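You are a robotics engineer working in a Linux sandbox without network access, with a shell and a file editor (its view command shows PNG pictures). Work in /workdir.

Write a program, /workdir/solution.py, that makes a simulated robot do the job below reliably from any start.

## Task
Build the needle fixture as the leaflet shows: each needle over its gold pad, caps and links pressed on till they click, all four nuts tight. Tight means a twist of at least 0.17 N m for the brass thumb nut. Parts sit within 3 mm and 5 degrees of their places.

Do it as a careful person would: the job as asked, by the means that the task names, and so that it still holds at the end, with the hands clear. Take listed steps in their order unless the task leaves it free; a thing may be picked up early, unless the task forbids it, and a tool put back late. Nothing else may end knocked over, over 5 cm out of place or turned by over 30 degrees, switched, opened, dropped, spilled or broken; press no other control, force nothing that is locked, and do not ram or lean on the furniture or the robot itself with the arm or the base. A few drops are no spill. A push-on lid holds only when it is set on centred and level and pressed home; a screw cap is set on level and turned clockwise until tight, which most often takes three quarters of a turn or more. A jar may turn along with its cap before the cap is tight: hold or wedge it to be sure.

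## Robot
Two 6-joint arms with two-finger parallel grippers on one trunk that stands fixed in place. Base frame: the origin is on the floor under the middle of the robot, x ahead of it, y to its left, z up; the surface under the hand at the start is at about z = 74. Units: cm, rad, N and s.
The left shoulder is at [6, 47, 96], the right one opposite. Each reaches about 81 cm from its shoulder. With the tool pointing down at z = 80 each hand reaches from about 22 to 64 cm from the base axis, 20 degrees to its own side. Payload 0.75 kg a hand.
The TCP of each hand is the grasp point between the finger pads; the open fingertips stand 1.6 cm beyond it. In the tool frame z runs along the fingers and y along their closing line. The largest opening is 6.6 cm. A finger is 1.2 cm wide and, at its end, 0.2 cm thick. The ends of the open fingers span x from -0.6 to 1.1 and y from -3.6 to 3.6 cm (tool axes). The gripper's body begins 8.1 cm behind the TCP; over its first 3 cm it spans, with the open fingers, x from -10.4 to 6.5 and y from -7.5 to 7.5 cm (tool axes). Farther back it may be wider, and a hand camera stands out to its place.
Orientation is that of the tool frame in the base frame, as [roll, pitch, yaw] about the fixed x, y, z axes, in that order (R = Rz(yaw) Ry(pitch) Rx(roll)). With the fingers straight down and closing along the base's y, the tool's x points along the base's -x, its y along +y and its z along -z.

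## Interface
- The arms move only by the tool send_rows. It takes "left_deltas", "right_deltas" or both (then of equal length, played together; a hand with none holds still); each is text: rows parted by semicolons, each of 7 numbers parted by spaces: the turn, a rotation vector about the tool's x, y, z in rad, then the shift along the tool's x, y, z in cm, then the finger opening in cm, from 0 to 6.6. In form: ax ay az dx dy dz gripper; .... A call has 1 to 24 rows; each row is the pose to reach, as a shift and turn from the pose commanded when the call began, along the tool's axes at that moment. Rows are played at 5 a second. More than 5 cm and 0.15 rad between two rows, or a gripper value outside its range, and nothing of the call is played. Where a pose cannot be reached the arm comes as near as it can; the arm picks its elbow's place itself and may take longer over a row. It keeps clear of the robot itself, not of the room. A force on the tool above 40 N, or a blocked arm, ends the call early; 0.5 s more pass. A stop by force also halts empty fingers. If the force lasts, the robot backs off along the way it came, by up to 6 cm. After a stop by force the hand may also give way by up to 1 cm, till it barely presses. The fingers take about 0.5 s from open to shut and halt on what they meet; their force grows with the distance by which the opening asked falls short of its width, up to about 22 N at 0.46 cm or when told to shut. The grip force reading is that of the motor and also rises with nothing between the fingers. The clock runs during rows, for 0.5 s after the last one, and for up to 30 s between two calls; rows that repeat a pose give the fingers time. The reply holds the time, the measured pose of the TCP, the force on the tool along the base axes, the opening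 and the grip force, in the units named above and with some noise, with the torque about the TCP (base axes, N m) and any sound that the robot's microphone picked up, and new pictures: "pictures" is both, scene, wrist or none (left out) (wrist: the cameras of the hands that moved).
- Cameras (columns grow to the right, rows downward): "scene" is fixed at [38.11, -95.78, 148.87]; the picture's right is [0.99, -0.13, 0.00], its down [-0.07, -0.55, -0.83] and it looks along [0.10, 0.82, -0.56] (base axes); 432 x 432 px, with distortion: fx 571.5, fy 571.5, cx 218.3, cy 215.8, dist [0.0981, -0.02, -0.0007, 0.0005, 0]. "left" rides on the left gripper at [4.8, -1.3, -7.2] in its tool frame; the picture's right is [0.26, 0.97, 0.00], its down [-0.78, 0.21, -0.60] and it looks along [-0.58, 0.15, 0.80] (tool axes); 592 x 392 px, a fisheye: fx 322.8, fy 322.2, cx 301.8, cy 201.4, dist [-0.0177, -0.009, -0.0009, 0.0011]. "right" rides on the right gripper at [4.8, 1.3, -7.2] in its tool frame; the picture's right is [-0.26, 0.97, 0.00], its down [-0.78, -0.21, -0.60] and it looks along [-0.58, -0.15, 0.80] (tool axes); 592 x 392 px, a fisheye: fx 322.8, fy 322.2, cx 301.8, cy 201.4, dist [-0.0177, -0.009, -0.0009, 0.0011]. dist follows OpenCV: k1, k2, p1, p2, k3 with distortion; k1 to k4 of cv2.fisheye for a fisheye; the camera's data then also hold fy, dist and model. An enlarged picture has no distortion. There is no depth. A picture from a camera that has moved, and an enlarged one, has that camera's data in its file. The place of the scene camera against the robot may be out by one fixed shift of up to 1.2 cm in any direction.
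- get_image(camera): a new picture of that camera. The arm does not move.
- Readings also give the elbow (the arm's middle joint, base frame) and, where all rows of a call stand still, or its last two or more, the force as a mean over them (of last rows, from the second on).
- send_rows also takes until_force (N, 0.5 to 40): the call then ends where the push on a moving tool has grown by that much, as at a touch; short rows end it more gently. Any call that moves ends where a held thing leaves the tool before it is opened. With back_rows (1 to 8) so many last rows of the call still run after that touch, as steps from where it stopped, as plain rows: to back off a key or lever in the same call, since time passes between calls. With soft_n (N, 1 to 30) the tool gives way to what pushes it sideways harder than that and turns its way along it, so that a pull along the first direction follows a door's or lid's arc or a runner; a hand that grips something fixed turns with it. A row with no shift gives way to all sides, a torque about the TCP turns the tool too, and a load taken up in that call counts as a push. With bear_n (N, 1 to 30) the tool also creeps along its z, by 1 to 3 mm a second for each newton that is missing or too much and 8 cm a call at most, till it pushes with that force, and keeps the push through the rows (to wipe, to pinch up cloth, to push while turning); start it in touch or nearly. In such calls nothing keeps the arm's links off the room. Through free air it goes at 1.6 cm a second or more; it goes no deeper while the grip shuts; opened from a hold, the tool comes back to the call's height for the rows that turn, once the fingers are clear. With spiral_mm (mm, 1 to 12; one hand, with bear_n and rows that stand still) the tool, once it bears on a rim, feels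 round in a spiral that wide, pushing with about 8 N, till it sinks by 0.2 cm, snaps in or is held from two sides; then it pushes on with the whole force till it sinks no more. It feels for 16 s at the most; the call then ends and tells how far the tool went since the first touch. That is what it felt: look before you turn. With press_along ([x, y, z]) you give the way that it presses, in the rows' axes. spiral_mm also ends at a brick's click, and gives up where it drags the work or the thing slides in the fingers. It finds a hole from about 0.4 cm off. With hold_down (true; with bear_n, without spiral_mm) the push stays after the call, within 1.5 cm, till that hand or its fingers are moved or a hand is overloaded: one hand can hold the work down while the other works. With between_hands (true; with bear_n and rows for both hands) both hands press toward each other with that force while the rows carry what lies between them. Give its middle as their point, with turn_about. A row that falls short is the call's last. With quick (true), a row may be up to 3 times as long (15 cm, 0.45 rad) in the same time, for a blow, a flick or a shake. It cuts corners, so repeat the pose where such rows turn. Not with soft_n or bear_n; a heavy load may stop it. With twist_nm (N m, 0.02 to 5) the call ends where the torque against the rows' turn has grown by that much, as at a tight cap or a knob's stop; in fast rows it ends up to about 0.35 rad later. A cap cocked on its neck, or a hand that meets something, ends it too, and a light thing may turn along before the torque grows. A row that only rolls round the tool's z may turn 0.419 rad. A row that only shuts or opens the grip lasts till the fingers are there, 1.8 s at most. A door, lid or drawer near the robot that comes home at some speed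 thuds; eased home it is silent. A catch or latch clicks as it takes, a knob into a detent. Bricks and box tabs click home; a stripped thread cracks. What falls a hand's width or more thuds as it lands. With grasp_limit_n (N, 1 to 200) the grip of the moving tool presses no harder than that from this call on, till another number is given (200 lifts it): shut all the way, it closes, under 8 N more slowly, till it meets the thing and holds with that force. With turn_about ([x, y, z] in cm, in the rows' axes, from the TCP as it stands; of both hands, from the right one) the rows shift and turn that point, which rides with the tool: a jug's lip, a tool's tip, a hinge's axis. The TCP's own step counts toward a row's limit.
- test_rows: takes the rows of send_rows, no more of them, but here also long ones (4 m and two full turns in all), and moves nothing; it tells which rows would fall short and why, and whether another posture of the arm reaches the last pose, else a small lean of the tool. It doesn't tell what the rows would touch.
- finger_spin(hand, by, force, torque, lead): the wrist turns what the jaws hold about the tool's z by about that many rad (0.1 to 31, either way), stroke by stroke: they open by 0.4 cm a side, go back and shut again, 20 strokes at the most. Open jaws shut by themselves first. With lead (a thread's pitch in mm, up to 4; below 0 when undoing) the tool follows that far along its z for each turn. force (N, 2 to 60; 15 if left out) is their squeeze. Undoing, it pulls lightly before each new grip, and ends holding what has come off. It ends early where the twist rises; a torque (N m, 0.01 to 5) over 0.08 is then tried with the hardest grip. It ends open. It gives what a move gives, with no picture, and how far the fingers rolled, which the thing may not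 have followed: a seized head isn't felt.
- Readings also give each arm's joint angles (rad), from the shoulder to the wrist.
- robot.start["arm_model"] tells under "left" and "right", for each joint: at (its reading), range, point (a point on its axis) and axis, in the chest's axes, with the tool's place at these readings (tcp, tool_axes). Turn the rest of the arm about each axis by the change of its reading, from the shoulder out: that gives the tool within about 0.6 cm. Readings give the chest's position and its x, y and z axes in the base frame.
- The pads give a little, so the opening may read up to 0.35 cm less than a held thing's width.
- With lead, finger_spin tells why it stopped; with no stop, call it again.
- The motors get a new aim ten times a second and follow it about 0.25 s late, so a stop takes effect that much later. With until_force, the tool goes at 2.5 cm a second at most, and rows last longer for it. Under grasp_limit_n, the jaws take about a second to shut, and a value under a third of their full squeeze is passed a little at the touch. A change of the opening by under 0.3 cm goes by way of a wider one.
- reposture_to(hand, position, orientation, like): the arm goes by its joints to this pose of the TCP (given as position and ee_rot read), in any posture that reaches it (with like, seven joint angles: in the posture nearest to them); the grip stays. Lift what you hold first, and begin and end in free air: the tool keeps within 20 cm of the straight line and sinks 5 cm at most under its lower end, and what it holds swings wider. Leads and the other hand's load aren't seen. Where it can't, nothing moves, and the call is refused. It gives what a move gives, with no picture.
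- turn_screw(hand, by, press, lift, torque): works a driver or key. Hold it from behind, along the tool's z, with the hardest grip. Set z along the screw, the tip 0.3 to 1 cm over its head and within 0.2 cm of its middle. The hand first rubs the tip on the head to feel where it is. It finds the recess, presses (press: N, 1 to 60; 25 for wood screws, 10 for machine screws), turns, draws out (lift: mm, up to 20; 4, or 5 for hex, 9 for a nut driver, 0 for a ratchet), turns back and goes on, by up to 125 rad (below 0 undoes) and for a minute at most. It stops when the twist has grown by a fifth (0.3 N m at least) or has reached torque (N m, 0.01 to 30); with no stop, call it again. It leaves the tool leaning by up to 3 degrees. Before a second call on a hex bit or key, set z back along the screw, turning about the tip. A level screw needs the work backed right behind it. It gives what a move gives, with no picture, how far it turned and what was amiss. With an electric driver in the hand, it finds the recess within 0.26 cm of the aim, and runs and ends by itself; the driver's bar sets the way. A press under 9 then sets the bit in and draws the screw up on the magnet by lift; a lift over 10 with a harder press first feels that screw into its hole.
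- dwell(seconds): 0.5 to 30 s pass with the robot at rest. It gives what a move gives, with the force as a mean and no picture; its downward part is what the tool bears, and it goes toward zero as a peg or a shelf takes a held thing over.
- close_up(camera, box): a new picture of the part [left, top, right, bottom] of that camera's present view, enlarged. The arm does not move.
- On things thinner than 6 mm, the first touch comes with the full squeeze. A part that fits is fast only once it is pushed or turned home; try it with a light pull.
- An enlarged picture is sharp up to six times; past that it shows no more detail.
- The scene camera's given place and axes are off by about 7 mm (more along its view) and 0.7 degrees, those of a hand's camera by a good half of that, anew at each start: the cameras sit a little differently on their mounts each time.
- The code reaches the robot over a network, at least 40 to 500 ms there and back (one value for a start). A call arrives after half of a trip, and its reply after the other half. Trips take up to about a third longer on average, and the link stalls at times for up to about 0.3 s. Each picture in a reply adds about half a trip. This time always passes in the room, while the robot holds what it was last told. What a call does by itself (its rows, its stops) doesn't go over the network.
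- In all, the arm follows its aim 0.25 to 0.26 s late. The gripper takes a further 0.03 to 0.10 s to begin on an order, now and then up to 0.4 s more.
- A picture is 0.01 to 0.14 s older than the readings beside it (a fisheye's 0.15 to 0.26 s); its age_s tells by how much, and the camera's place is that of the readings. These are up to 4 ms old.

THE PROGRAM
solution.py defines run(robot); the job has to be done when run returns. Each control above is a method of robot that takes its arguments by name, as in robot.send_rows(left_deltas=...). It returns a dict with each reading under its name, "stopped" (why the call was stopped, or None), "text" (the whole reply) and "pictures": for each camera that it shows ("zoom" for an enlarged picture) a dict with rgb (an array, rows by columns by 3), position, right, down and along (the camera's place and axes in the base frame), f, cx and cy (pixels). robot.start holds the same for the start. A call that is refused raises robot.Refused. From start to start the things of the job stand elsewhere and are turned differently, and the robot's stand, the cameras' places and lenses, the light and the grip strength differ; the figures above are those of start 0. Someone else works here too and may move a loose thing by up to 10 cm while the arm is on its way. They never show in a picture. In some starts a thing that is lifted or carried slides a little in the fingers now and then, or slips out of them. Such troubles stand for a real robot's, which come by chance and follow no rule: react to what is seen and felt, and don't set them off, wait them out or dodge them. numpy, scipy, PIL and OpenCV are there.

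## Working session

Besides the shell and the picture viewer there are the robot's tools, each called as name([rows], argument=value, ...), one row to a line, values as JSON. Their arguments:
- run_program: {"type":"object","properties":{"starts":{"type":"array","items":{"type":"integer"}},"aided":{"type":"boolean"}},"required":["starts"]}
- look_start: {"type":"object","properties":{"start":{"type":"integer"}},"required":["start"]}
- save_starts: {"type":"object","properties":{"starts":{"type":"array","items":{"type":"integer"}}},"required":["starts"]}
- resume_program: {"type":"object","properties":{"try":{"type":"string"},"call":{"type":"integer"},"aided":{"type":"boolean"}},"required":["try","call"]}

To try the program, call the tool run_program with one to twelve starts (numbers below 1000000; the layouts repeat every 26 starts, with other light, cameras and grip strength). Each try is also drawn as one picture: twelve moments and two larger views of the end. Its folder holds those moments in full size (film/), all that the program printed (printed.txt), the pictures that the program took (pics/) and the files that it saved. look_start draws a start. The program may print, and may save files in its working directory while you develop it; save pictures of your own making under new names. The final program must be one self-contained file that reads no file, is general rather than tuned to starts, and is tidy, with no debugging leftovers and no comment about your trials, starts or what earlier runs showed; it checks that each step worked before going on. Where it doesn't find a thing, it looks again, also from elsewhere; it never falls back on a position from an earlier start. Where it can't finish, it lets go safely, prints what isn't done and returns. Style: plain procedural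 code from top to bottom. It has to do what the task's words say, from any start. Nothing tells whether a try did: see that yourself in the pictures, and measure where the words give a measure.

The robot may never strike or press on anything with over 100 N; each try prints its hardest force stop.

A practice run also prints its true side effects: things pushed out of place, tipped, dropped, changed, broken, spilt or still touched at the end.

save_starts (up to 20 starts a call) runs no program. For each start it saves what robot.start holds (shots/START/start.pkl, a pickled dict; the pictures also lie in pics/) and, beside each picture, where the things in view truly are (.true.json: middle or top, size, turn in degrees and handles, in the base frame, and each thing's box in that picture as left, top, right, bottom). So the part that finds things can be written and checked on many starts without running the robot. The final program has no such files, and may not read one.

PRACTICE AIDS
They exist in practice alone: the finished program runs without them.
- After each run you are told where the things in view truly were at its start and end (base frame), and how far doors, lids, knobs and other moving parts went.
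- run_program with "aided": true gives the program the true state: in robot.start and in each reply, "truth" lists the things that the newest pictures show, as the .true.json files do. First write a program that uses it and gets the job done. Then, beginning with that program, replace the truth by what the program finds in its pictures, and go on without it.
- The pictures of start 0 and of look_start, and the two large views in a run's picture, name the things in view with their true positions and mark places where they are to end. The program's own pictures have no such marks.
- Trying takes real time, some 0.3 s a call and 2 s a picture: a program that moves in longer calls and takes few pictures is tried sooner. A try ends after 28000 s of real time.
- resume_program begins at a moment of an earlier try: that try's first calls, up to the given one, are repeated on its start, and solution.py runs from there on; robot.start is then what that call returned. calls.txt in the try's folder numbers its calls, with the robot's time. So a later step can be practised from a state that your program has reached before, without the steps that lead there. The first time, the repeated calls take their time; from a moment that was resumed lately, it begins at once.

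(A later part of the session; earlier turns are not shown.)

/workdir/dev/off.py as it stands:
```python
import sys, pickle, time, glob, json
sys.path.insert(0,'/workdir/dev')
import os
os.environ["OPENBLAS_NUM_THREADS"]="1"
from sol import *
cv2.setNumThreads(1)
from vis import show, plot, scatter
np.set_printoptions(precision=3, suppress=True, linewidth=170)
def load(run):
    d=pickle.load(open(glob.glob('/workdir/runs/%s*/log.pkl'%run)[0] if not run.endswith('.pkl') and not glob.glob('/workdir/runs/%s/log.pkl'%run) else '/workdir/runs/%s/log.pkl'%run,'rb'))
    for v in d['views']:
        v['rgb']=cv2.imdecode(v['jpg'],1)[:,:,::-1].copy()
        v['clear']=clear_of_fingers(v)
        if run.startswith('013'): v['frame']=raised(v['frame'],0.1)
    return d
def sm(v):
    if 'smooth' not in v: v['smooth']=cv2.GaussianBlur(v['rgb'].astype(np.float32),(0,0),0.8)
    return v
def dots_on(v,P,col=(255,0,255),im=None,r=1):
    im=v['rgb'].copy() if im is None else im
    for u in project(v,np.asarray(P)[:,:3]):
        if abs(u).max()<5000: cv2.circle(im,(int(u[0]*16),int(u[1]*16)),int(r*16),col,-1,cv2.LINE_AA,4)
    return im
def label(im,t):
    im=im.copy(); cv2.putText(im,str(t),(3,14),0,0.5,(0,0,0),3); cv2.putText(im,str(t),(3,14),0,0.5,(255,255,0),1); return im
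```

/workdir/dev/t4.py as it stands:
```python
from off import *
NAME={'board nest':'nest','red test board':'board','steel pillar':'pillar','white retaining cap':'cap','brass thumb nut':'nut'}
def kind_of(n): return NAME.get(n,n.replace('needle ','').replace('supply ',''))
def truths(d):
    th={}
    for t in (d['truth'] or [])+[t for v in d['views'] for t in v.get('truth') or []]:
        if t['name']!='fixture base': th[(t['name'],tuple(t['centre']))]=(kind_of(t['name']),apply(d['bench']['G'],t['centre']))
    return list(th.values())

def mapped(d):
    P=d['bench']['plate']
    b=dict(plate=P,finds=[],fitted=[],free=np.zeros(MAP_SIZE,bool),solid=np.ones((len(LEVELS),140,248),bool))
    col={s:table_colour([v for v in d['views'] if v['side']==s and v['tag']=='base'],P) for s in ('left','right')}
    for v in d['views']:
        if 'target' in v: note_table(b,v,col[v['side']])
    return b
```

```bash
cd /workdir; cat src/70_carry.py src/75_fit.py
```

```text
# ---------------------------------------------------------------- taking and setting down

def backed(tip, distance):
    return tip @ frame((0, 0, -distance))


def miss_of(arm, tip):
    return (tip - true_tip(arm))[:3, 3]


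def set_grip(robot, arm, opening):
    """Opens or shuts the fingers gently, with the arm at rest."""
    near = max(opening, arm["width"] - 2.4, 0.0)
    grips = np.linspace(arm["width"], near, int(abs(near - arm["width"]) / 0.6) + 2)[1:].tolist() + [opening]
    if send(robot, arm, np.zeros((len(grips), 6)), np.clip(grips, 0, OPEN)):
        raise RuntimeError("the fingers were stopped")


def vantage(arm, tip, back, shift):
    """A place behind tip from which the camera sees what lies there."""
    places = [tip @ frame((share * shift, 0, -back)) for share in (1, 0.5, 0)]
    return next((place for place in places if margin_of(arm, joints_for(arm, place)) > -0.05), places[-1])


def holding(arm):
    return arm["held"] is not None and arm["width"] > max(0.15, arm["held"]["grip"]["width"] - 0.7)


def held_part(arm):
    return dict(arm["held"], pose=true_tip(arm) @ arm["held"]["pose"])


def close_on(robot, arm, tip, grip):
    """Comes down along the fingers to tip and shuts them; backs off and tells if that went wrong."""
    glide(robot, arm, backed(tip, 1.8), grip=grip["opening"])
    glide(robot, arm, shifted(tip, miss_of(arm, backed(tip, 1.8)) * [0.5, 0.5, 0]), 0.5)
    note("  at grip", (miss_of(arm, tip) @ tip[:3, :3]).round(2))  #D
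    if miss_of(arm, tip) @ tip[:3, 2] < 0.45:
        set_grip(robot, arm, 0.0)
        note("  shut %.2f of %.2f" % (arm["width"], grip["width"]))  #D
        if max(0.15, grip["width"] - 0.55) < arm["width"] < grip["width"] + 0.35:
            return True
        set_grip(robot, arm, grip["opening"])
    glide(robot, arm, backed(true_tip(arm), 4.0))
    return False


def let_go(robot, arm, opening):
    arm["held"] = None
    set_grip(robot, arm, opening)
    glide(robot, arm, backed(true_tip(arm), 3.0), 1.0)


def take(robot, bench, arm, part, grip):
    """Looks at a part from over it, grips it and lifts it."""
    kind, shape, planned = part["kind"], SHAPES[part["kind"]], part["pose"] @ grip["frame"]
    TAG[0] = "take " + kind  #D
    note("take", kind, arm["side"], place_of(part).round(1), "lean %.0f" % np.degrees(np.pi - lean_of(planned)), "w %.2f cost %.1f" % (grip["width"], grip["cost"]))  #D
    call_on(robot, bench, arm)
    behind = apply(inv(grip["frame"]), body_of(shape))[:, 0].max()
    move_over(robot, arm, vantage(arm, planned, 8.0, max(0.0, behind - 2.5)), OPEN)
    view = dict(look_at(robot, arm, part, 1.8), least=0.6)
    loose = "arm" in kind or over_plate(bench["plate"], place_of(part))
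    guesses = [shifted(part["pose"], [x, y, 0]) for x, y in ((0, 0), (0.7, 0), (-0.7, 0), (0, 0.7), (0, -0.7))]
    pose = make_out([view], kind, guesses, 0.3, *((0.1, 0.02) if loose else ()))
    merit = merit_of([view], kind, pose)
    LOG[view["n"]]["fit"] = (kind, pose)  #D
    note("  seen #%d %.2f" % (view["n"], merit), (place_of(dict(part, pose=pose)) - place_of(part)).round(2), np.degrees(rot_vector(pose[:3, :3] @ part["pose"][:3, :3].T)).round(1))  #D
    if merit < LIKELY - 0.04:
        lose(bench, part)
        raise RuntimeError("the %s isn't where it was" % kind)
    part["pose"] = pose
    tip = off_table((pose @ grip["frame"])[None], np.array([grip["width"]]))[0][0]
    glide(robot, arm, backed(tip, 6.0))
    if not close_on(robot, arm, tip, grip):
        part["failed"] = part.get("failed", []) + [tip]
        if len(part["failed"]) % 2 == 0:
            lose(bench, part)
        raise RuntimeError("the fingers didn't get hold of the %s" % kind)
    held = inv(true_tip(arm)) @ pose
    held[1, 3] = inv(grip["frame"])[1, 3]
    arm["held"] = {"kind": kind, "pose": held, "grip": grip}
    bench["parts"] = others_than(bench, part)
    glide(robot, arm, raised(true_tip(arm), 2.5), 1.0)
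    if not holding(arm):
        raise RuntimeError("the %s slipped out" % kind)


def check_held(arm, view):
    """Measures where the held part sits in the fingers; gives the share of its edges that show."""
    if not holding(arm):
        raise RuntimeError("the %s slipped out" % arm["held"]["kind"])
    shape, before = SHAPES[arm["held"]["kind"]], arm["held"]["pose"]
    own = dict(seen_from(view, inv(arm["tip"])), least=0.25)
    cuts = cuts_around([own], shape, before, 1.0, np.clip(110 / radius_of(shape), 20, 45))
    lever = apply(before, middle_of(shape)) - [0, 0, -0.5]
    about_pads = np.r_[np.eye(6)[:3], np.c_[np.cross(np.eye(3), lever), np.eye(3)]]
    turn = 0.05 if shape["period"] else 1e-3
    poses = []
    for slide, spread in ((0.0, [0.1, 0.06, 0.04, 0.015, 0.02, turn]), (0.3, [0.25, 0.06, 0.3, 0.02, 0.12, turn])):
        spread = np.array(spread)
        rough = hunt(cuts, shape, shifted(before, [0, 0, slide]), spread[:, None] * about_pads)
        poses.append(fit(cuts, shape, rough, rough, spread * [2, 2, 1, 1, 1, 1]))
    shares = [rate(cuts, shape, pose)[0] for pose in poses]
    best = int(shares[1] > shares[0] + 0.06)
    LOG[view["n"]]["fit"] = (arm["held"]["kind"], view["frame"] @ arm["tip"] @ poses[best])  #D
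    note("  in hand #%d %.2f %.2f w %.2f" % (view["n"], *shares, arm["width"]), *[np.r_[(pose - before)[:3, 3].round(2), np.degrees(rot_vector(pose[:3, :3] @ before[:3, :3].T)).round(1)] for pose in poses])  #D
    if shares[best] > 0.35:
        arm["held"]["pose"] = poses[best]
    return shares[best]


def set_down(robot, bench, arm):
    """Sets what the arm holds on a free place of the table."""
    kind, grip = arm["held"]["kind"], arm["held"]["grip"]
    TAG[0] = "put " + kind  #D
    cost, _, pose = best_put(bench, arm, held_part(arm), np.array([grip]), np.zeros(1))
    if pose is None:
        raise RuntimeError("no room to set the %s down" % kind)
    note("put", kind, pose[:3, 3].round(1), "lean %.0f cost %.1f" % (np.degrees(lean_of(pose)), cost))  #D
    move_over(robot, arm, raised(pose @ inv(arm["held"]["pose"]), 3.0))
    check_held(arm, look_at(robot, arm, held_part(arm), 1.0))
    tip = pose @ inv(arm["held"]["pose"])
    glide(robot, arm, raised(tip, -0.05), 0.5)
    note("  down", miss_of(arm, tip).round(2))  #D
    if miss_of(arm, tip)[2] < -0.8:
        bench["reserved"] = bench["reserved"] | (heights(shapes_of([held_part(arm)])) > 0)
        raise RuntimeError("something lies where the %s was to go" % kind)
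    part = {"kind": kind, "pose": shifted(pose, -miss_of(arm, tip) * [1, 1, 0])}
    bench["parts"].append(part)
    let_go(robot, arm, grip["opening"])
    if abs(grip["frame"][2, 1]) > 0.1 and "arm" in kind:
        part.update(inspect(robot, bench, part))
        note("  lies %.2f lean %.0f" % (part["merit"], np.degrees(lean_of(part["pose"]))))  #D


def free_hands(robot, bench):
    """Sets down what a hand still holds, or notes where it was lost."""
    for arm in bench["arms"]:
        if arm["held"] and not holding(arm):
            set_grip(robot, arm, 0.0)
        if holding(arm):
            set_down(robot, bench, arm)
        elif arm["held"]:
            lose(bench, held_part(arm))
            arm["held"] = None


def relay(robot, bench, part):
    """Takes a part to a place from which it is easier to go on."""
    part = lying_on(bench, part) or part
    cost, arm, grip = relay_way(bench, part)
    note("relay cost %.1f" % cost)  #D
    if grip is None:
        lose(bench, part)
        raise RuntimeError("no way to move the %s" % part["kind"])
    take(robot, bench, arm, part, grip)
    set_down(robot, bench, arm)


# ---------------------------------------------------------------- fitting a part

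def sight_base(robot, bench, arm, around):
    """A view of the base round a point, and the base's frame as that view shows it."""
    for radius, rough in ((5.5, False), (11.0, False), (11.0, True)):
        if not rough:
            view = look(robot, arm, box_round(around, radius))
        sight = sight_plate(view, bench["plate"], rough)
        if sight is not None:
            seen = view["frame"] @ inv(sight["frame"])
            note("  dots #%d %d" % (view["n"], sight["count"]), (apply(seen @ inv(bench["plate"]), around) - around).round(2), np.degrees(rot_vector(seen[:3, :3] @ bench["plate"][:3, :3].T)).round(1))  #D
            if lean_of(seen) < 0.06:
                bench["plate"] = bench["planned plate"] = flat_frame(seen[0, 3], seen[1, 3], PLATE_TOP, yaw_of(seen))
                return view, seen
    bench["base lost"] = True
    raise RuntimeError("the base isn't where it was")


def aim_at(robot, bench, arm, goal):
    """Sees the base and the held part in one picture; gives the fingertips' frame with the part at its goal."""
    view, seen = sight_base(robot, bench, arm, place_of(held_part(arm)))
    if check_held(arm, view) < 0.35:
        raise RuntimeError("the %s sits askew in the fingers" % arm["held"]["kind"])
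    return seen @ goal @ inv(arm["held"]["pose"])


def settle(robot, arm, tip, offset):
    """Comes down on tip in stages, each making up for the miss of the last; gives the offset that it takes."""
    for _ in range(2):
        glide(robot, arm, raised(shifted(tip, offset), 1.0))
        for height in (0.5, 0.0):
            glide(robot, arm, raised(shifted(tip, offset), height), 0.5)
            miss = miss_of(arm, tip) * [1, 1, 0]
            note("    settle", miss_of(arm, raised(tip, height)).round(2))  #D
            offset = np.clip(offset + 0.5 * miss, -0.4, 0.4)
        if np.linalg.norm(miss) < 0.1:
            break
    return offset


def wiggle(robot, arm, tip, size, turn):
    """Feels round tip in a spiral, pressing lightly."""
    path = []
    for t in np.linspace(0, 1, 21)[1:]:
        shift = size * np.sqrt(t) * np.array([np.cos(15 * t), np.sin(15 * t), 0]) * (t < 1)
        path.append(joints_for(arm, frame(tip[:3, 3] + shift, rot_z(turn * np.sin(3 * np.pi * t)) @ tip[:3, :3]), arm["q"]))
    follow(robot, arm, path)


def sink_to(robot, arm, tip, offset, height, feel):
    """Lowers the held part to a height over its goal, feeling round if asked; tells whether it got there."""
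    glide(robot, arm, raised(shifted(tip, offset), height), 0.4)
    note("    sink to %.2f" % height, (-miss_of(arm, tip)).round(2), st(arm))  #D
    if -miss_of(arm, tip)[2] > height + 0.3 and feel:
        wiggle(robot, arm, raised(shifted(tip, offset), height), 0.3, 0.035 * (SHAPES[arm["held"]["kind"]]["period"] > 0))
        note("    wiggled", (-miss_of(arm, tip)).round(2), st(arm))  #D
    return -miss_of(arm, tip)[2] < height + 0.3


def press(robot, arm, tip):
    """Presses harder and harder till the part clicks."""
    start = shifted(true_tip(arm), miss_of(arm, tip) * [0, 0, 1])
    for depth in (0.6, 1.1, 1.6, 2.1, 2.6, 3.0):
        if not arm["clicked"]:
            play(robot, arm, [lead(arm, joints_for(arm, raised(start, -depth), arm["q"]), 0)] * 2)
            note("    press", depth, (-miss_of(arm, tip)).round(2), st(arm))  #D
    glide(robot, arm, true_tip(arm))
    return arm["clicked"]


def push_home(robot, arm, step, tip, offset, feel):
    """Takes the held part from over its place down into it; tells whether it went in."""
    kind, _, entry = step
    arm["clicked"] = False
    if kind == "nut":
        return sink_to(robot, arm, tip, offset, 0.45, False) or -miss_of(arm, tip)[2] < 0.9
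    if kind == "board":
        sink_to(robot, arm, tip, offset, -0.2, False)
        wiggle(robot, arm, raised(shifted(tip, offset), -0.3), 0.25, 0.03)
        note("    wiggled", (-miss_of(arm, tip)).round(2), st(arm))  #D
        return -miss_of(arm, tip)[2] < 0.2
    if not sink_to(robot, arm, tip, offset, entry - 0.6, feel):
        return False
    offset = (offset - miss_of(arm, tip) * [1, 1, 0]) / 2
    if kind == "cap" or "link" in kind:
        sink_to(robot, arm, tip, offset, -0.1, False)
        return press(robot, arm, tip)
    if "arm" in kind and not sink_to(robot, arm, tip, offset, 0.3, True):
        return False
    return sink_to(robot, arm, tip, offset, -0.05, True)


def insert(robot, bench, arm, step):
    """Puts the held part in its place, and leaves the fingers on it."""
    kind, goal, entry = step
    TAG[0] = "fit " + kind  #D
    costs = site_costs(bench, arm, step, np.array([arm["held"]["grip"]]), bench["plate"])[:, 0]
    if not np.isfinite(costs.min()):
        raise RuntimeError("the %s can't be fitted as it is held" % kind)
    goal = flat_frame(*goal) @ turns_of(kind)[costs.argmin()]
    move_over(robot, arm, lifted(bench["plate"] @ goal @ inv(arm["held"]["pose"])))
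    tip, offset, pushes = aim_at(robot, bench, arm, goal), np.zeros(3), 0
    for attempt in range(6):
        offset = settle(robot, arm, raised(tip, entry + 0.45), offset)
        tip = aim_at(robot, bench, arm, goal)
        note("  off", (-miss_of(arm, tip)).round(2))  #D
        if np.linalg.norm(miss_of(arm, tip)[:2]) < 0.12 + 0.03 * attempt:
            if push_home(robot, arm, step, tip, offset, pushes > 0):
                return tip
            pushes += 1
            glide(robot, arm, raised(true_tip(arm), entry + 1.0 + miss_of(arm, tip)[2]), 1.0)
    raise RuntimeError("the %s won't go in" % kind)


def roll_to(robot, arm, angle, grip, stride=0.41, **options):
    """Sets the grip, then rolls the wrist alone; gives the reason if that stopped early."""
    by = angle + arm["sign"] * arm["q"][5]
    count = int(abs(by) / stride) + 1
    steps = [np.r_[0, 0, 0, 0, 0, by * min(1, i / count)] for i in range(count + 2)]
    return send(robot, arm, steps, [grip] * len(steps), **options)


def grip_nut(robot, arm, point):
    """Brings the wrist's axis over a stud, the fingertips level with point, and shuts the fingers."""
    wrist = inv(step_frame(arm["errors"][6:12]) @ arm["mount"] @ arm["tip"])
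    tip = hand_frame(point, yaw_of(true_tip(arm)) + np.pi) @ frame(wrist[:3, 2] * wrist[2, 3] / wrist[2, 2] - wrist[:3, 3])
    note("    regrip", (-miss_of(arm, tip)).round(2))  #D
    if np.linalg.norm(miss_of(arm, tip) * [1, 1, 0.7]) > 0.2:
        glide(robot, arm, tip, 0.5)
        note("        ->", (-miss_of(arm, tip)).round(2))  #D
    play(robot, arm, [lead(arm, joints_for(arm, tip, arm["q"]), 0)] * 3, 0.0)
    return arm["width"] > 1.7


def screw_down(robot, arm, point):
    """Turns the nut in the fingers down stroke by stroke, the last one slowly; tells whether it came tight."""
    slow = False
    for _ in range(18):
        stopped = roll_to(robot, arm, 2.75, 0.0, *([0.1] if slow else []), twist_nm=NUT_TWIST if slow else 0.1)
        note("    stroke slow %d q5 %.2f z %.2f" % (slow, arm["q"][5], true_tip(arm)[2, 3] - point[2]), st(arm))  #D
        met = "torque" in (stopped or "")
        if slow and met:
            return True
        slow = met
        roll_to(robot, arm, 0.65 if slow else -2.75, 3.3)
        if not grip_nut(robot, arm, point):
            return False
    return False


def in_place(robot, bench, arm, step):
    """Looks whether a part sits where it belongs."""
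    kind, goal, _ = step
    TAG[0] = "check " + kind  #D
    glide(robot, arm, vantage(arm, true_tip(arm), 3.5, 4.0))
    set_grip(robot, arm, OPEN)
    part = {"kind": kind, "pose": bench["plate"] @ flat_frame(*goal)}
    view, seen = sight_base(robot, bench, arm, place_of(part))
    view["least"] = 0.5
    pose = make_out([view], kind, [seen @ flat_frame(*goal)], 0.15)
    off, merit = frame_step(inv(seen @ flat_frame(*goal)) @ pose), merit_of([view], kind, pose)
    LOG[view["n"]]["fit"] = (kind, pose)  #D
    note("  check #%d %.2f" % (view["n"], merit), off[:3].round(2), np.degrees(off[3:]).round(1), truth_of(robot, kind))  #D
    return merit > 0.35 and np.linalg.norm(off[:2]) < 0.25 and abs(off[5]) < 0.07


def fit_next(robot, bench):
    """Takes the leaflet's next part and fits it, or brings it to where that can be done."""
    step = kind, goal, _ = STEPS[len(bench["fitted"])]
    parts = [part for part in bench["parts"] if part["kind"] == kind]
    if not parts:
        if not search(robot, bench, kind):
            raise LookupError("no %s is to be found" % kind)
        return
    cost, arm, grip, part = min([direct_way(bench, part, step) + (part,) for part in parts], key=lambda way: way[0])
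    note("direct %s %.1f" % (kind, cost))  #D
    if cost > 11 or lying_on(bench, part):
        relay(robot, bench, part)
        return
    take(robot, bench, arm, part, grip)
    tip = insert(robot, bench, arm, step)
    stud = apply(tip @ arm["held"]["pose"], [0, 0, 0.5])
    bench["last seen"][kind], arm["held"] = stud, None
    try:
        fast = kind != "nut" or screw_down(robot, arm, stud)
    finally:
        let_go(robot, arm, min(grip["opening"], grip["width"] + 1.2))
    if not (in_place(robot, bench, arm, step) and fast):
        raise RuntimeError("the %s isn't in place" % kind)
    bench["fitted"].append({"kind": kind, "goal": flat_frame(*goal)})
    note("FITTED", kind)  #D
```

```bash
cd /workdir; cat src/80_drag.py src/90_run.py dev/hook.py
```

```text
# ---------------------------------------------------------------- bringing the base into reach

def upright_reach(arm, toward):
    """How far from its shoulder the arm can turn a nut."""
    heading, radii = heading_to(arm, toward), np.arange(45, 65, 0.1)
    tips = np.tile(hand_frame((0, 0, PLATE_TOP + 4.3), heading), (len(radii), 1, 1))
    tips[:, :2, 3] = arm["points"][1, :2] + radii[:, None] * [np.cos(heading), np.sin(heading)]
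    return radii[margin_of(arm, rough_joints(arm, tips)) > 0.06].max()


def out_of_reach(bench, plate):
    """By how much the worst of the base's places lies beyond the better arm's reach."""
    places = apply(plate, [(*at, 0) for at in STUDS + PINS + SOCKETS])[:, :2]
    return np.min([np.linalg.norm(places - arm["points"][1, :2], axis=1) - arm["reach"] for arm in bench["arms"]], axis=0).max()


def fits_from_afar(bench):
    """Whether the next part is one of the two wide ones, and a leaning hand can lay it on the base as that stands."""
    step = STEPS[len(bench["fitted"])]
    return step[0] in ("nest", "board") and any(fitting_costs(bench, arm, step, bench["plate"]).min() < 7 for arm in bench["arms"])


def dragged(plate, handle, shift):
    """The base's frame once a point of it is drawn on by a small shift; the rest trails behind."""
    at = apply(plate, handle)
    lever = (at - plate[:3, 3]) / np.linalg.norm(handle)
    return frame(at + shift, rot_z(np.cross(lever, shift)[2] / 18)) @ frame(-at) @ plate


def swept_by(plates):
    swept = np.zeros(MAP_SIZE, np.uint8)
    for plate in plates:
        cv2.fillConvexPoly(swept, np.transpose(cells_of(plate_corners(plate))[::-1]).astype(np.int32), 1)
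    return swept > 0


def handle_costs(bench, arm, handle, plates, layers):
    grips = grips_for("socket")
    tips = np.array([flat_frame(*apply(plate, handle)) @ grips["frame"] for plate in (plates[0], plates[-1])])
    costs = hand_costs(arm, tips[0], grips, layers) + grips["cost"]
    return np.where(margin_of(arm, rough_joints(arm, tips[1])) > 0.1, costs, np.inf)


def plan_drag(bench):
    """The best straight pull on a corner socket: its cost, the arm, the socket and the base's frames on the way."""
    room = cv2.distanceTransform(bench["free"].astype(np.uint8), cv2.DIST_L2, 5) * CELL
    footprints = [heights(shapes_of([part])) > 0 for part in bench["parts"]]
    layers = obstacles(on_base(bench, bench["plate"]), bench["clutter"])
    ways = [(np.inf, None, None, None)]
    for arm, angle in product(bench["arms"], np.radians(np.arange(-10, 100, 4))):
        handle, plates = np.array([*SOCKETS[0 if arm["sign"] > 0 else -1], 0]), [bench["plate"]]
        while len(plates) < 36 and out_of_reach(bench, plates[-1]) > -0.7:
            plates.append(dragged(plates[-1], handle, np.array([-np.cos(angle), arm["sign"] * np.sin(angle), 0])))
        if len(plates) < 36:
            fresh = swept_by(plates) & ~swept_by(plates[:1])
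            near = widened(fresh, 1.0) > 0
            cost = (0.15 * len(plates) + sum((near & footprint).any() for footprint in footprints)
                    + 4 * max(0.0, 1.5 - room[fresh].min()) + 2 * CELL ** 2 * (room[fresh] == 0).sum())
            ways.append((cost + handle_costs(bench, arm, handle, plates, layers).min(), arm, handle, plates))
    return min(ways, key=lambda way: way[0])


def find_base(robot, bench, arm, guess):
    """Finds the base anew, near guess first."""
    TAG[0] = "base"  #D
    call_on(robot, bench, arm)
    if not any(locate_base(robot, bench, arm, guess + shift) for shift in ([0, 0, 0], [0, -15, 0], [0, 15, 0])):
        raise LookupError("the base is not to be found")
    bench.update({"planned plate": bench["plate"], "base lost": False})


def bring_base(robot, bench):
    """Clears one part out of the base's way or, once the way is clear, draws the base into reach."""
    cost, arm, handle, plates = plan_drag(bench)
    if arm is None:
        raise LookupError("the base can't be brought into reach")
    bench["planned plate"], bench["reserved"] = plates[-1], widened(swept_by(plates), 1.0) > 0
    in_way = [part for part in bench["parts"] if (bench["reserved"] & (heights(shapes_of([part])) > 0)).any()]
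    note("drag plan %.1f" % cost, arm["side"], len(plates), plates[-1][:2, 3].round(1), "%.0f" % np.degrees(yaw_of(plates[-1])), [part["kind"] for part in in_way])  #D
    if in_way:
        relay(robot, bench, max(in_way, key=lambda part: radius_of(SHAPES[part["kind"]])))
        return
    TAG[0] = "drag"  #D
    costs = handle_costs(bench, arm, handle, plates, obstacles(on_base(bench, plates[0]) + shapes_of(bench["parts"]), bench["clutter"]))
    grip, start = grips_for("socket")[costs.argmin()], apply(plates[0], handle)
    call_on(robot, bench, arm)
    move_over(robot, arm, vantage(arm, flat_frame(*start) @ grip["frame"], 8.0, 0.0), OPEN)
    _, seen = sight_base(robot, bench, arm, apply(plates[0], handle * [0.6, 0.7, 0]))
    if np.linalg.norm(apply(seen, handle) - start) > 1.5:
        return
    if not close_on(robot, arm, flat_frame(*apply(seen, handle)) @ grip["frame"], grip):
        raise RuntimeError("the fingers didn't get hold of the base")
    gripped, pull = true_tip(arm), apply(plates[-1], handle) - start
    bench["base lost"] = True
    try:
        for lag in (0.0, 1.0):
            glide(robot, arm, shifted(gripped, pull + lag * miss_of(arm, shifted(gripped, pull)) * [1, 1, 0]), 0.7)
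            note("  dragged", miss_of(arm, shifted(gripped, pull)).round(2), st(arm))  #D
        glide(robot, arm, true_tip(arm))
    finally:
        bench["plate"] = shifted(plates[-1], -miss_of(arm, shifted(gripped, pull)) * [1, 1, 0])
        bench["reserved"] = np.zeros(MAP_SIZE, bool)
        let_go(robot, arm, grip["opening"])
    find_base(robot, bench, arm, bench["plate"][:3, 3])
    calibrate(robot, bench, arm, True, 3)
    note("base at", bench["plate"][:2, 3].round(1), "%.0f" % np.degrees(yaw_of(bench["plate"])), "out %.1f" % out_of_reach(bench, bench["plate"]))  #D


# ---------------------------------------------------------------- the job

def get_ready(robot, bench):
    """Measures the fingers and the arms, finds the base and takes stock of the parts."""
    arms = bench["arms"]
    measured = [measure_fingers(arm, start_view(robot, arm)) for arm in arms]
    plate = find_plate([start_view(robot, arm) for arm in arms])
    for arm in arms:
        take_command(robot, arm, joints_for(arm, home_of(arm)))
    ahead = np.array([50.0, 0.0, PLATE_TOP]) if plate is None else plate[:3, 3]
    for arm, done in zip(arms, measured):
        for turn in (0.0, 0.4, -0.4):
            if not done and view_from(robot, call_on(robot, bench, arm), ahead + [-8, 16 * arm["sign"], 0], 22, 0.4, 0, turn):
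                done = measure_fingers(arm, look(robot, arm))
                note("fingers again", done)  #D
    find_base(robot, bench, arms[0], ahead)
    for arm in arms:
        views = calibrate(robot, bench, call_on(robot, bench, arm), arm is arms[0], 7)
        note("calibrated", arm["side"], len(views), bench["plate"][:2, 3].round(1))  #D
        if len(views) < 3:
            raise LookupError("the %s camera doesn't make out the base" % arm["side"])
        arm["table"] = table_colour(views, bench["plate"])
    bench["first plate"] = bench["plate"].copy()
    survey(robot, bench, apply(bench["plate"], np.c_[SURVEY, np.zeros(len(SURVEY))]), SHAPES)
    note("stock", *["%s:%.2f" % (part["kind"].replace(" ", "_"), part["merit"]) for part in bench["parts"]])  #D
    for kind in SHAPES:
        if lacking(bench, kind):
            search(robot, bench, kind)
    snapshot(bench)  #D


def build(robot, bench):
    """Goes through the leaflet, trying again after each mishap as long as there is progress."""
    idle = 0
    while len(bench["fitted"]) < len(STEPS) and idle < (12 if len(bench["fitted"]) > 2 else 32):
        done = len(bench["fitted"])
        checkpoint(bench)  #D
        try:
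            free_hands(robot, bench)
            if bench["base lost"]:
                find_base(robot, bench, nearest_arm(bench, bench["plate"][:3, 3]), bench["plate"][:3, 3])
            elif out_of_reach(bench, bench["plate"]) > (0.6 if done > 2 else 0.0) and not fits_from_afar(bench):
                bring_base(robot, bench)
            else:
                fit_next(robot, bench)
        except (RuntimeError, robot.Refused) as trouble:
            print("Trying again:", trouble)
            note("TROUBLE", trouble)  #D
        idle = 0 if len(bench["fitted"]) > done else idle + 1


def stand_clear(robot, bench):
    """Lets go of whatever is held and takes both hands away."""
    for _ in range(3):
        try:
            free_hands(robot, bench)
            send_home(robot, bench["arms"])
            return
        except (RuntimeError, robot.Refused) as trouble:
            print("Trying again:", trouble)


def run(robot):
    cv2.setNumThreads(1)
    bench = {
        "arms": [new_arm(robot, side) for side in ("right", "left")],
        "parts": [], "fitted": [], "last seen": {},
        "free": np.zeros(MAP_SIZE, bool), "reserved": np.zeros(MAP_SIZE, bool),
        "solid": np.ones((len(LEVELS), MAP_SIZE[0] // 2, MAP_SIZE[1] // 2), bool),
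    }
    BENCH.append(bench)  #D
    for arm in bench["arms"]:
        take_reply(arm, robot.start)
    try:
        get_ready(robot, bench)
        build(robot, bench)
    except (LookupError, RuntimeError, robot.Refused) as trouble:
        print("Stopped:", trouble)
        note("STOPPED", traceback.format_exc())  #D
    stand_clear(robot, bench)
    left = [kind for kind, _, _ in STEPS[len(bench["fitted"]):]]
    print("Not fitted: " + ", ".join(left) if left else "The fixture is built.")


import resource, pickle, time, traceback, copy
np.set_printoptions(precision=2, suppress=True, linewidth=250)
LOG = []
TAG = [""]
TIMES = {}
NOTES = []
BENCH = []
SPY = []
SNAP = {}
T0 = time.time()
class Spy:
    def __init__(self, robot):
        self._r = robot; self.start = robot.start; self.Refused = robot.Refused; self.last = robot.start; self.calls = 0
    def __getattr__(self, name):
        f = getattr(self._r, name)
        def g(**k):
            if time.time() - T0 > LIMIT[0]: raise TimeoutError("time")
            t = time.time(); r = f(**k); self.last = r; self.calls += 1
            e = TIMES.setdefault(name, [0, 0.0]); e[0] += 1; e[1] += time.time() - t
            for l in r["text"].split("\n"):
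                if l.startswith("heard"): note("   ", l)
            return r
        return g
LIMIT = [4500]
def note(*a):
    NOTES.append("%4d %4d " % (SPY[0].calls if SPY else 0, time.time() - T0) + " ".join(str(x) for x in a))
SENT = []
_send = send
def send(robot, arm, steps, grips, **o):
    aim = arm["aim"] @ step_frame(np.array(steps[-1], float)); r = _send(robot, arm, steps, grips, **o); s = arm["side"]
    SENT.append(dict(call=robot.calls, side=s, tag=TAG[0], q=arm["q"], cmd=read_joints(arm, aim, arm["q"]), tip=true_tip(arm), w=arm["width"], stopped=r,
                     F=np.r_[arm["reply"][s + "_contact_force"], arm["reply"][s + "_moment"]]))
    return r
_print = print
def print(*a):
    if not str(a[0]).startswith("Trying"): _print(*[str(x)[:200] for x in a])
_look = look
def look(robot, arm, *a, **k):
    view = _look(robot, arm, *a, **k)
    rec = {x: y for x, y in view.items() if x not in ("smooth", "rgb", "clear")}
    rec.update(jpg=cv2.imencode(".jpg", view["rgb"][:, :, ::-1], [cv2.IMWRITE_JPEG_QUALITY, 93])[1], side=arm["side"], tag=TAG[0], n=len(LOG),
               truth=robot.last.get("truth"), call=robot.calls, held=copy.deepcopy(arm["held"]), plate=np.array(BENCH[0].get("plate", np.eye(4))))
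    view["n"] = len(LOG)
    LOG.append(rec)
    return view
_look_down = look_down
def look_down(robot, arm, target, turn=0.0):
    view = _look_down(robot, arm, target, turn)
    if view is not None: LOG[-1]["target"] = target
    return view
NAME={'board nest':'nest','red test board':'board','steel pillar':'pillar','white retaining cap':'cap','brass thumb nut':'nut'}
def kind_of(n): return NAME.get(n,n.replace('needle ','').replace('supply ',''))
def truth_of(robot, kind):
    th = robot.last.get("truth") or []
    b = [t for t in th if t["name"] == "fixture base"]
    if not b: return ""
    P = inv(flat_frame(b[0]["centre"][0], b[0]["centre"][1], 75.1, np.radians(b[0]["yaw"] + 90)))
    out = [apply(P, t["centre"]).round(2) for t in th if kind_of(t["name"]) == kind]
    return "truth " + " ".join(str(c) for c in out if abs(c[0]) < 9 and abs(c[1]) < 11)
def st(arm):
    r = arm["reply"]; s = arm["side"]
    return "w %.2f F %s Mz %.2f %s" % (arm["width"], np.array(r[s + "_contact_force"]).round(0), r[s + "_moment"][2], (r["stopped"] or "")[:60])
def plain(bench):
    return copy.deepcopy(dict(bench, arms=[{k: v for k, v in a.items() if k != "reply"} for a in bench["arms"]]))
import zlib
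def checkpoint(bench):
    if SPY: SNAP[SPY[0].calls] = zlib.compress(pickle.dumps(plain(bench)), 3)
def snapshot(bench):
    SNAP["ready"] = plain(bench)
_run = run
def run(robot):
    robot = Spy(robot); SPY.append(robot)
    try:
        _run(robot)
    except Exception:
        note("CRASH", traceback.format_exc()); print("CRASH", traceback.format_exc()[-400:])
    print("troubles", sum("TROUBLE" in n for n in NOTES), "cpu", round(time.process_time()), "wall", round(time.time() - T0), "MB", resource.getrusage(0).ru_maxrss // 1024)
    open("notes.txt", "w").write("\n".join(NOTES) + "\n")
    pickle.dump(dict(views=LOG, bench=plain(BENCH[0]), snap=SNAP, sent=SENT, truth=robot.start.get("truth")), open("log.pkl", "wb"))
```

```bash
cd /workdir; cat dev/x2.py; cat dev/h1.py; python3 dev/h1.py 018 2>&1 | head -70
```

```text
def _run(robot):
    arm = new_arm(robot, "right"); take_reply(arm, robot.start); BENCH.append(dict(arms=[arm]))
    take_command(robot, arm, joints_for(arm, home_of(arm)))
    p = np.array([45, -18.5, 80.0]); tip = hand_frame(p, heading_to(arm, p))
    move_over(robot, arm, tip, 0.0)
    for z in np.arange(78, 70, -0.7):
        glide(robot, arm, raised(tip, z - 80), 0.4)
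        if true_tip(arm)[2, 3] > z + 0.3: break
    touch = true_tip(arm); note("touch", touch[:3, 3])
    def start():
        glide(robot, arm, raised(touch, 1.5)); glide(robot, arm, touch, 0.4)
        q = arm["q"]; J = forward(arm, q)[1]
        return q, J, lead(arm, q, np.sign(np.linalg.solve(J, [0, 0, -1, 0, 0, 0])) * [0, 1, 1, 0, 0, 0]), true_tip(arm)
    def do(c, T, name):
        TAG[0] = name; play(robot, arm, [c] * 5); TAG[0] = ""
        note(name, (true_tip(arm) - T)[:3, 3].round(2), ((c - arm["q"]) * 1e3).round(0), np.degrees(rot_vector(true_tip(arm)[:3, :3] @ T[:3, :3].T)).round(1), st(arm))
    for ratio in (0.0, 0.5, 1.0, 2.0):
        q, J, c, T = start(); d = -J[2] * [0, 1, ratio, 0, 0, 0]; d /= -J[2] @ d
        try:
            for depth in (0, 0.7, 1.4, 2.1, 2.8, 3.5): do(c + depth * d, T, "ratio %.1f" % ratio)
        except RuntimeError as e: note(e); take_command(robot, arm, joints_for(arm, raised(touch, 3)))
    for j, size in ((0, 0.008), (2, 0.01), (3, 0.02), (4, 0.02)):
        q, J, c, T = start(); d = -J[2] * [0, 1, 1, 0, 0, 0]; d /= -J[2] @ d
        try:
            for k in (0, 1, 2, 3, 0, -1, -2, -3): do(c + 2.0 * d + np.eye(6)[j] * size * k, T, "joint %d" % j)
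        except RuntimeError as e: note(e); take_command(robot, arm, joints_for(arm, raised(touch, 3)))
    glide(robot, arm, raised(touch, 8))
from off import *
import collections
R=collections.defaultdict(list)
for f in sorted(glob.glob('/workdir/runs/%s*/log.pkl'%sys.argv[1])):
    d=pickle.load(open(f,'rb'))
    for v in d['views']:
        if v['held'] and 'fit' in v:
            k,T=v['fit']; H=inv(v['frame']@v['tip'])@T; g=v['held']['grip']; D=H@g['frame']
            R[k,round(g['width'],1),v['side']].append(np.r_[apply(D,[0,0,-0.5])+[0,0,0.5],np.degrees(rot_vector(D[:3,:3]))])
for k in sorted(R): a=np.array(R[k]); print(k,len(a),np.median(a,0).round(2),a.std(0).round(2))
('black arm', np.float64(1.8), 'left') 1 [-0.41  0.09  0.17  3.7   2.62  0.91] [0. 0. 0. 0. 0. 0.]
('black link', np.float64(0.9), 'left') 22 [-0.05  0.08 -0.04 -2.8   1.64 -2.83] [0.19 0.05 0.28 1.76 9.29 1.81]
('black link', np.float64(0.9), 'right') 15 [-0.14 -0.04  0.38  3.77 -1.87  2.55] [0.48 0.11 0.18 2.51 7.58 2.4 ]
('black link', np.float64(2.9), 'left') 2 [-0.02  0.07  0.15 -0.06  0.21  0.25] [0.03 0.03 0.11 1.5  1.05 0.85]
('board', np.float64(1.5), 'left') 2 [ 0.07  0.   -0.02 -0.54  0.3  -0.23] [0.01 0.   0.01 0.17 0.05 0.04]
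('board', np.float64(1.5), 'right') 15 [ 0.14  0.02 -0.02  0.38  0.48  0.03] [0.08 0.03 0.05 0.88 0.48 0.23]
('board', np.float64(2.2), 'right') 3 [-0.06 -0.04 -0.02 -0.67  0.91 -0.38] [0.01 0.01 0.03 0.12 0.23 0.07]
('cap', np.float64(1.6), 'left') 4 [ 0.21  0.04 -0.04  1.5  -0.7  -0.06] [0.12 0.01 0.03 0.67 1.52 0.03]
('cap', np.float64(1.6), 'right') 29 [ 0.01 -0.01 -0.03 -1.24  0.05  0.03] [0.11 0.02 0.1  1.37 2.47 0.24]
('nest', np.float64(5.7), 'left') 2 [-0.06  0.04 -0.01 -0.35 -0.04 -0.04] [0.   0.   0.   0.02 0.03 0.02]
('nest', np.float64(5.7), 'right') 13 [-0.09  0.03  0.24 -0.15 -3.25  0.2 ] [0.09 0.03 0.17 0.62 3.94 0.87]
('nut', np.float64(2.4), 'right') 5 [ 0.   -0.01 -0.04 -0.38  1.01 -0.11] [0.24 0.02 0.13 1.44 1.31 0.13]
('pillar', np.float64(1.6), 'right') 9 [-0.08 -0.05  0.2  -0.51  0.19 -0.09] [0.15 0.03 0.27 0.64 1.35 0.24]
('red link', np.float64(0.9), 'left') 24 [-0.07  0.12 -0.   -5.12 -3.83 -3.  ] [0.12 0.05 0.25 2.37 3.6  1.95]
('red link', np.float64(0.9), 'right') 26 [ 0.16 -0.03  0.04  1.82  0.    3.41] [ 0.34  0.1   0.83  3.16 11.85  4.05]
('red link', np.float64(2.9), 'left') 4 [0.06 0.01 0.43 0.48 0.68 0.81] [0.28 0.02 0.19 1.1  0.78 0.68]
('red link', np.float64(2.9), 'right') 3 [ 0.2   0.01  0.26 -0.71  0.88 -0.37] [0.12 0.05 0.04 1.26 2.2  0.17]
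('yellow arm', np.float64(1.8), 'left') 2 [-0.03  0.05  0.04  0.59 -0.36 -1.23] [0.04 0.01 0.03 0.79 1.78 0.53]
('yellow arm', np.float64(1.8), 'right') 1 [ 0.03  0.02 -0.02  2.43 -0.53  0.1 ] [0. 0. 0. 0. 0. 0.]
```

```bash
cd /workdir; cat dev/off.py dev/s1.py; cat dev/mock.py
```

```text
import sys, pickle, time, glob, json
sys.path.insert(0,'/workdir/dev')
import os
os.environ["OPENBLAS_NUM_THREADS"]="1"
from sol import *
cv2.setNumThreads(1)
from vis import show, plot, scatter
np.set_printoptions(precision=3, suppress=True, linewidth=170)
def load(run):
    d=pickle.load(open(glob.glob('/workdir/runs/%s*/log.pkl'%run)[0] if not run.endswith('.pkl') and not glob.glob('/workdir/runs/%s/log.pkl'%run) else '/workdir/runs/%s/log.pkl'%run,'rb'))
    for v in d['views']:
        v['rgb']=cv2.imdecode(v['jpg'],1)[:,:,::-1].copy()
        v['clear']=clear_of_fingers(v)
        if run.startswith('013'): v['frame']=raised(v['frame'],0.1)
    return d
def sm(v):
    if 'smooth' not in v: v['smooth']=cv2.GaussianBlur(v['rgb'].astype(np.float32),(0,0),0.8)
    return v
def dots_on(v,P,col=(255,0,255),im=None,r=1):
    im=v['rgb'].copy() if im is None else im
    for u in project(v,np.asarray(P)[:,:3]):
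        if abs(u).max()<5000: cv2.circle(im,(int(u[0]*16),int(u[1]*16)),int(r*16),col,-1,cv2.LINE_AA,4)
    return im
def label(im,t):
    im=im.copy(); cv2.putText(im,str(t),(3,14),0,0.5,(0,0,0),3); cv2.putText(im,str(t),(3,14),0,0.5,(255,255,0),1); return im
from off import *
# usage: s1.py size cols run:n,n,n run:tag ...
size,cols=int(sys.argv[1]),int(sys.argv[2]); ims=[]
for arg in sys.argv[3:]:
    run,sel=arg.split(':')[:2]; raw=arg.count(':')>1
    d=pickle.load(open('/workdir/runs/%s/log.pkl'%run.replace('/','_start'),'rb'))
    for v in d['views']:
        if (sel[0].isdigit() and str(v['n']) in sel.split(',')) or (not sel[0].isdigit() and sel in v['tag']):
            v['rgb']=cv2.imdecode(v['jpg'],1)[:,:,::-1].copy(); im=v['rgb']
            if 'fit' in v:
                k,T=v['fit']
                if raw:
                    c=cut_out(dict(v,clear=np.ones(im.shape[:2],np.float32)),apply(T,middle_of(SHAPES[k])),radius_of(SHAPES[k])+float(arg.split(':')[2]),size/2/(radius_of(SHAPES[k])+float(arg.split(':')[2])))
                    c['rgb']=c['rgb'].clip(0,255).astype(np.uint8); v=dict(v,**c); v.pop('model',0); v.pop('fy',0)
                im=dots_on(v,edges_from(SHAPES[k],T,v['frame'][:3,3]),r=1.0)
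            ims.append(label(cv2.resize(im,(size,size*im.shape[0]//im.shape[1]),interpolation=cv2.INTER_AREA),'%s %d %s'%(run,v['n'],v['tag'])))
show(ims,cols)
from t4 import *
import sol
class Refused(Exception): pass
class Mock:
    Refused=Refused
    def __init__(s,b):
        s.b=b; s.arms={a['side']:a for a in b['arms']}; s.q={k:a['q'].copy() for k,a in s.arms.items()}
        s.aim={k:forward(a,a['q'])[0] for k,a in s.arms.items()}; s.w={k:6.6 for k in s.q}; s.stop={k:0 for k in s.q}; s.t=0; s.strokes=0; s.start=s.reply(); s.low=99
    def reply(s,stopped=None):
        r=dict(stopped=stopped,text='a snap' ,pictures={})
        for k,a in s.arms.items():
            T=forward(a,s.q[k])[0]
            r.update({k+'_position':T[:3,3],k+'_ee_rot':Rotation.from_matrix(T[:3,:3]).as_euler('xyz'),k+'_joint angles':np.insert(s.q[k],2,0),k+'_grip_width':s.w[k],k+'_contact_force':[0,0,0],k+'_moment':[0,0,0]})
        return r
    def go(s,k,T):
        a=s.arms[k]; q=read_joints(a,T,s.q[k]); q=read_joints(a,T,q); q=np.clip(s.q[k],2*q-lead(a,q,1),2*q-lead(a,q,-1))
        c=np.clip(q,a['range'][:,0],a['range'][:,1])
        if abs(c-q).max()>0.01: print('      RANGE',k,(q-c).round(2),TAG[0])
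        s.q[k]=c
    def send_rows(s,pictures=None,twist_nm=None,**k):
        (name,text),=k.items(); k=name.split('_')[0]
        rows=np.array([[float(x) for x in r.split()] for r in text.split(';')]); assert 1<=len(rows)<=24,len(rows)
        prev=np.eye(4); s.t+=0.2*len(rows)+0.8
        for r in rows:
            T=frame(r[3:6],rot(r[:3])); d=frame_step(inv(prev)@T); prev=T
            roll=abs(d[3:5]).max()<1e-3 and abs(d[:3]).max()<1e-3
            if np.linalg.norm(d[:3])>5 or np.linalg.norm(d[3:])>(0.419 if roll else 0.15) or not 0<=r[6]<=6.6: print('      REFUSED',d,r[6],TAG[0]); raise Refused('row')
        for r in rows:
            T=s.aim[k]@frame(r[3:6],rot(r[:3])); s.go(k,T); s.w[k]=max(r[6],s.stop[k])
        s.aim[k]=T
        if twist_nm:
            s.strokes+=1
            if s.strokes%8 in (7,0): return s.reply('torque')
        return s.reply()
    def reposture_to(s,hand,position,orientation,like):
        s.q[hand]=np.array(like)[JOINTS]; s.aim[hand]=frame(position,Rotation.from_euler('xyz',orientation).as_matrix()); s.go(hand,s.aim[hand]); s.t+=2
        return s.reply()
    def pic(s,k):
        a=s.arms[k]; T=forward(a,s.q[k])[0]@a['mount']; s.t+=2.2
        return dict(a['lens'],rgb=np.zeros((392,592,3),np.uint8),position=T[:3,3],right=T[:3,0],down=T[:3,1],along=T[:3,2])
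    def get_image(s,camera): return dict(s.reply(),pictures={camera:s.pic(camera)})
    def close_up(s,camera,box):
        assert 0<=box[0]<box[2]<=592 and 0<=box[1]<box[3]<=392,box
        return dict(s.reply(),pictures={'zoom':s.pic(camera)})
def mock_run(b):
    for a in b['arms']: a.update(reach=upright_reach(a,b['plate'][:3,3]),grip=6.6,width=6.6); a['aim']=forward(a,a['q'])[0]; a.setdefault('table',np.zeros(3))
    b['base lost']=False
    m=Mock(b); robot=Spy(m); SPY[:]=[robot]; BENCH[:]=[b]; NOTES.clear()
    sol.sight_plate=lambda view,plate,rough=False: dict(frame=inv(plate)@view['frame'],count=50)
    sol.make_out=lambda views,kind,guesses,*a,**k: guesses[0]
    sol.merit_of=lambda *a:0.8
    sol.hunt=lambda cuts,shape,pose,*a,**k: pose
    sol.fit=lambda cuts,shape,pose,*a,**k: pose
    sol.rate=lambda *a: np.array([0.8,0.8])
    sol.cuts_around=lambda *a: []
    sol.examine=lambda bench,views,kind,guess,rolls: dict(kind=kind,pose=guess,merit=0.8)
    def locate(robot,bench,arm,guess): return view_from(robot,arm,guess,36,0.55)
    sol.locate_base=locate
    sol.calibrate=lambda *a:[1]*3
    def search(robot,bench,kind): print('   search',kind); bench['fitted'].append(dict(kind=kind,goal=flat_frame(*STEPS[len(bench['fitted'])][1]))); return True
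    sol.search=search
    def close(robot,arm,tip,grip): m.stop[arm['side']]=grip['width']-0.1; return CLOSE(robot,arm,tip,grip)
    sol.close_on=close
    def lg(robot,arm,opening): LET(robot,arm,opening); m.stop[arm['side']]=0
    sol.let_go=lg
    build(robot,b); stand_clear(robot,b)
    print('fitted',len(b['fitted']),'sim time %.0f'%m.t,'calls',robot.calls)
CLOSE,LET=close_on,let_go
if __name__=='__main__':
    for run in sys.argv[1:]:
        print('==',run); t=time.time()
        mock_run(pickle.load(open('/tmp/bench_014_start%s.pkl'%run,'rb')))
        open('/tmp/notes_%s.txt'%run,'w').write('\n'.join(NOTES)); print('cpu %.0f'%(time.time()-t))
```

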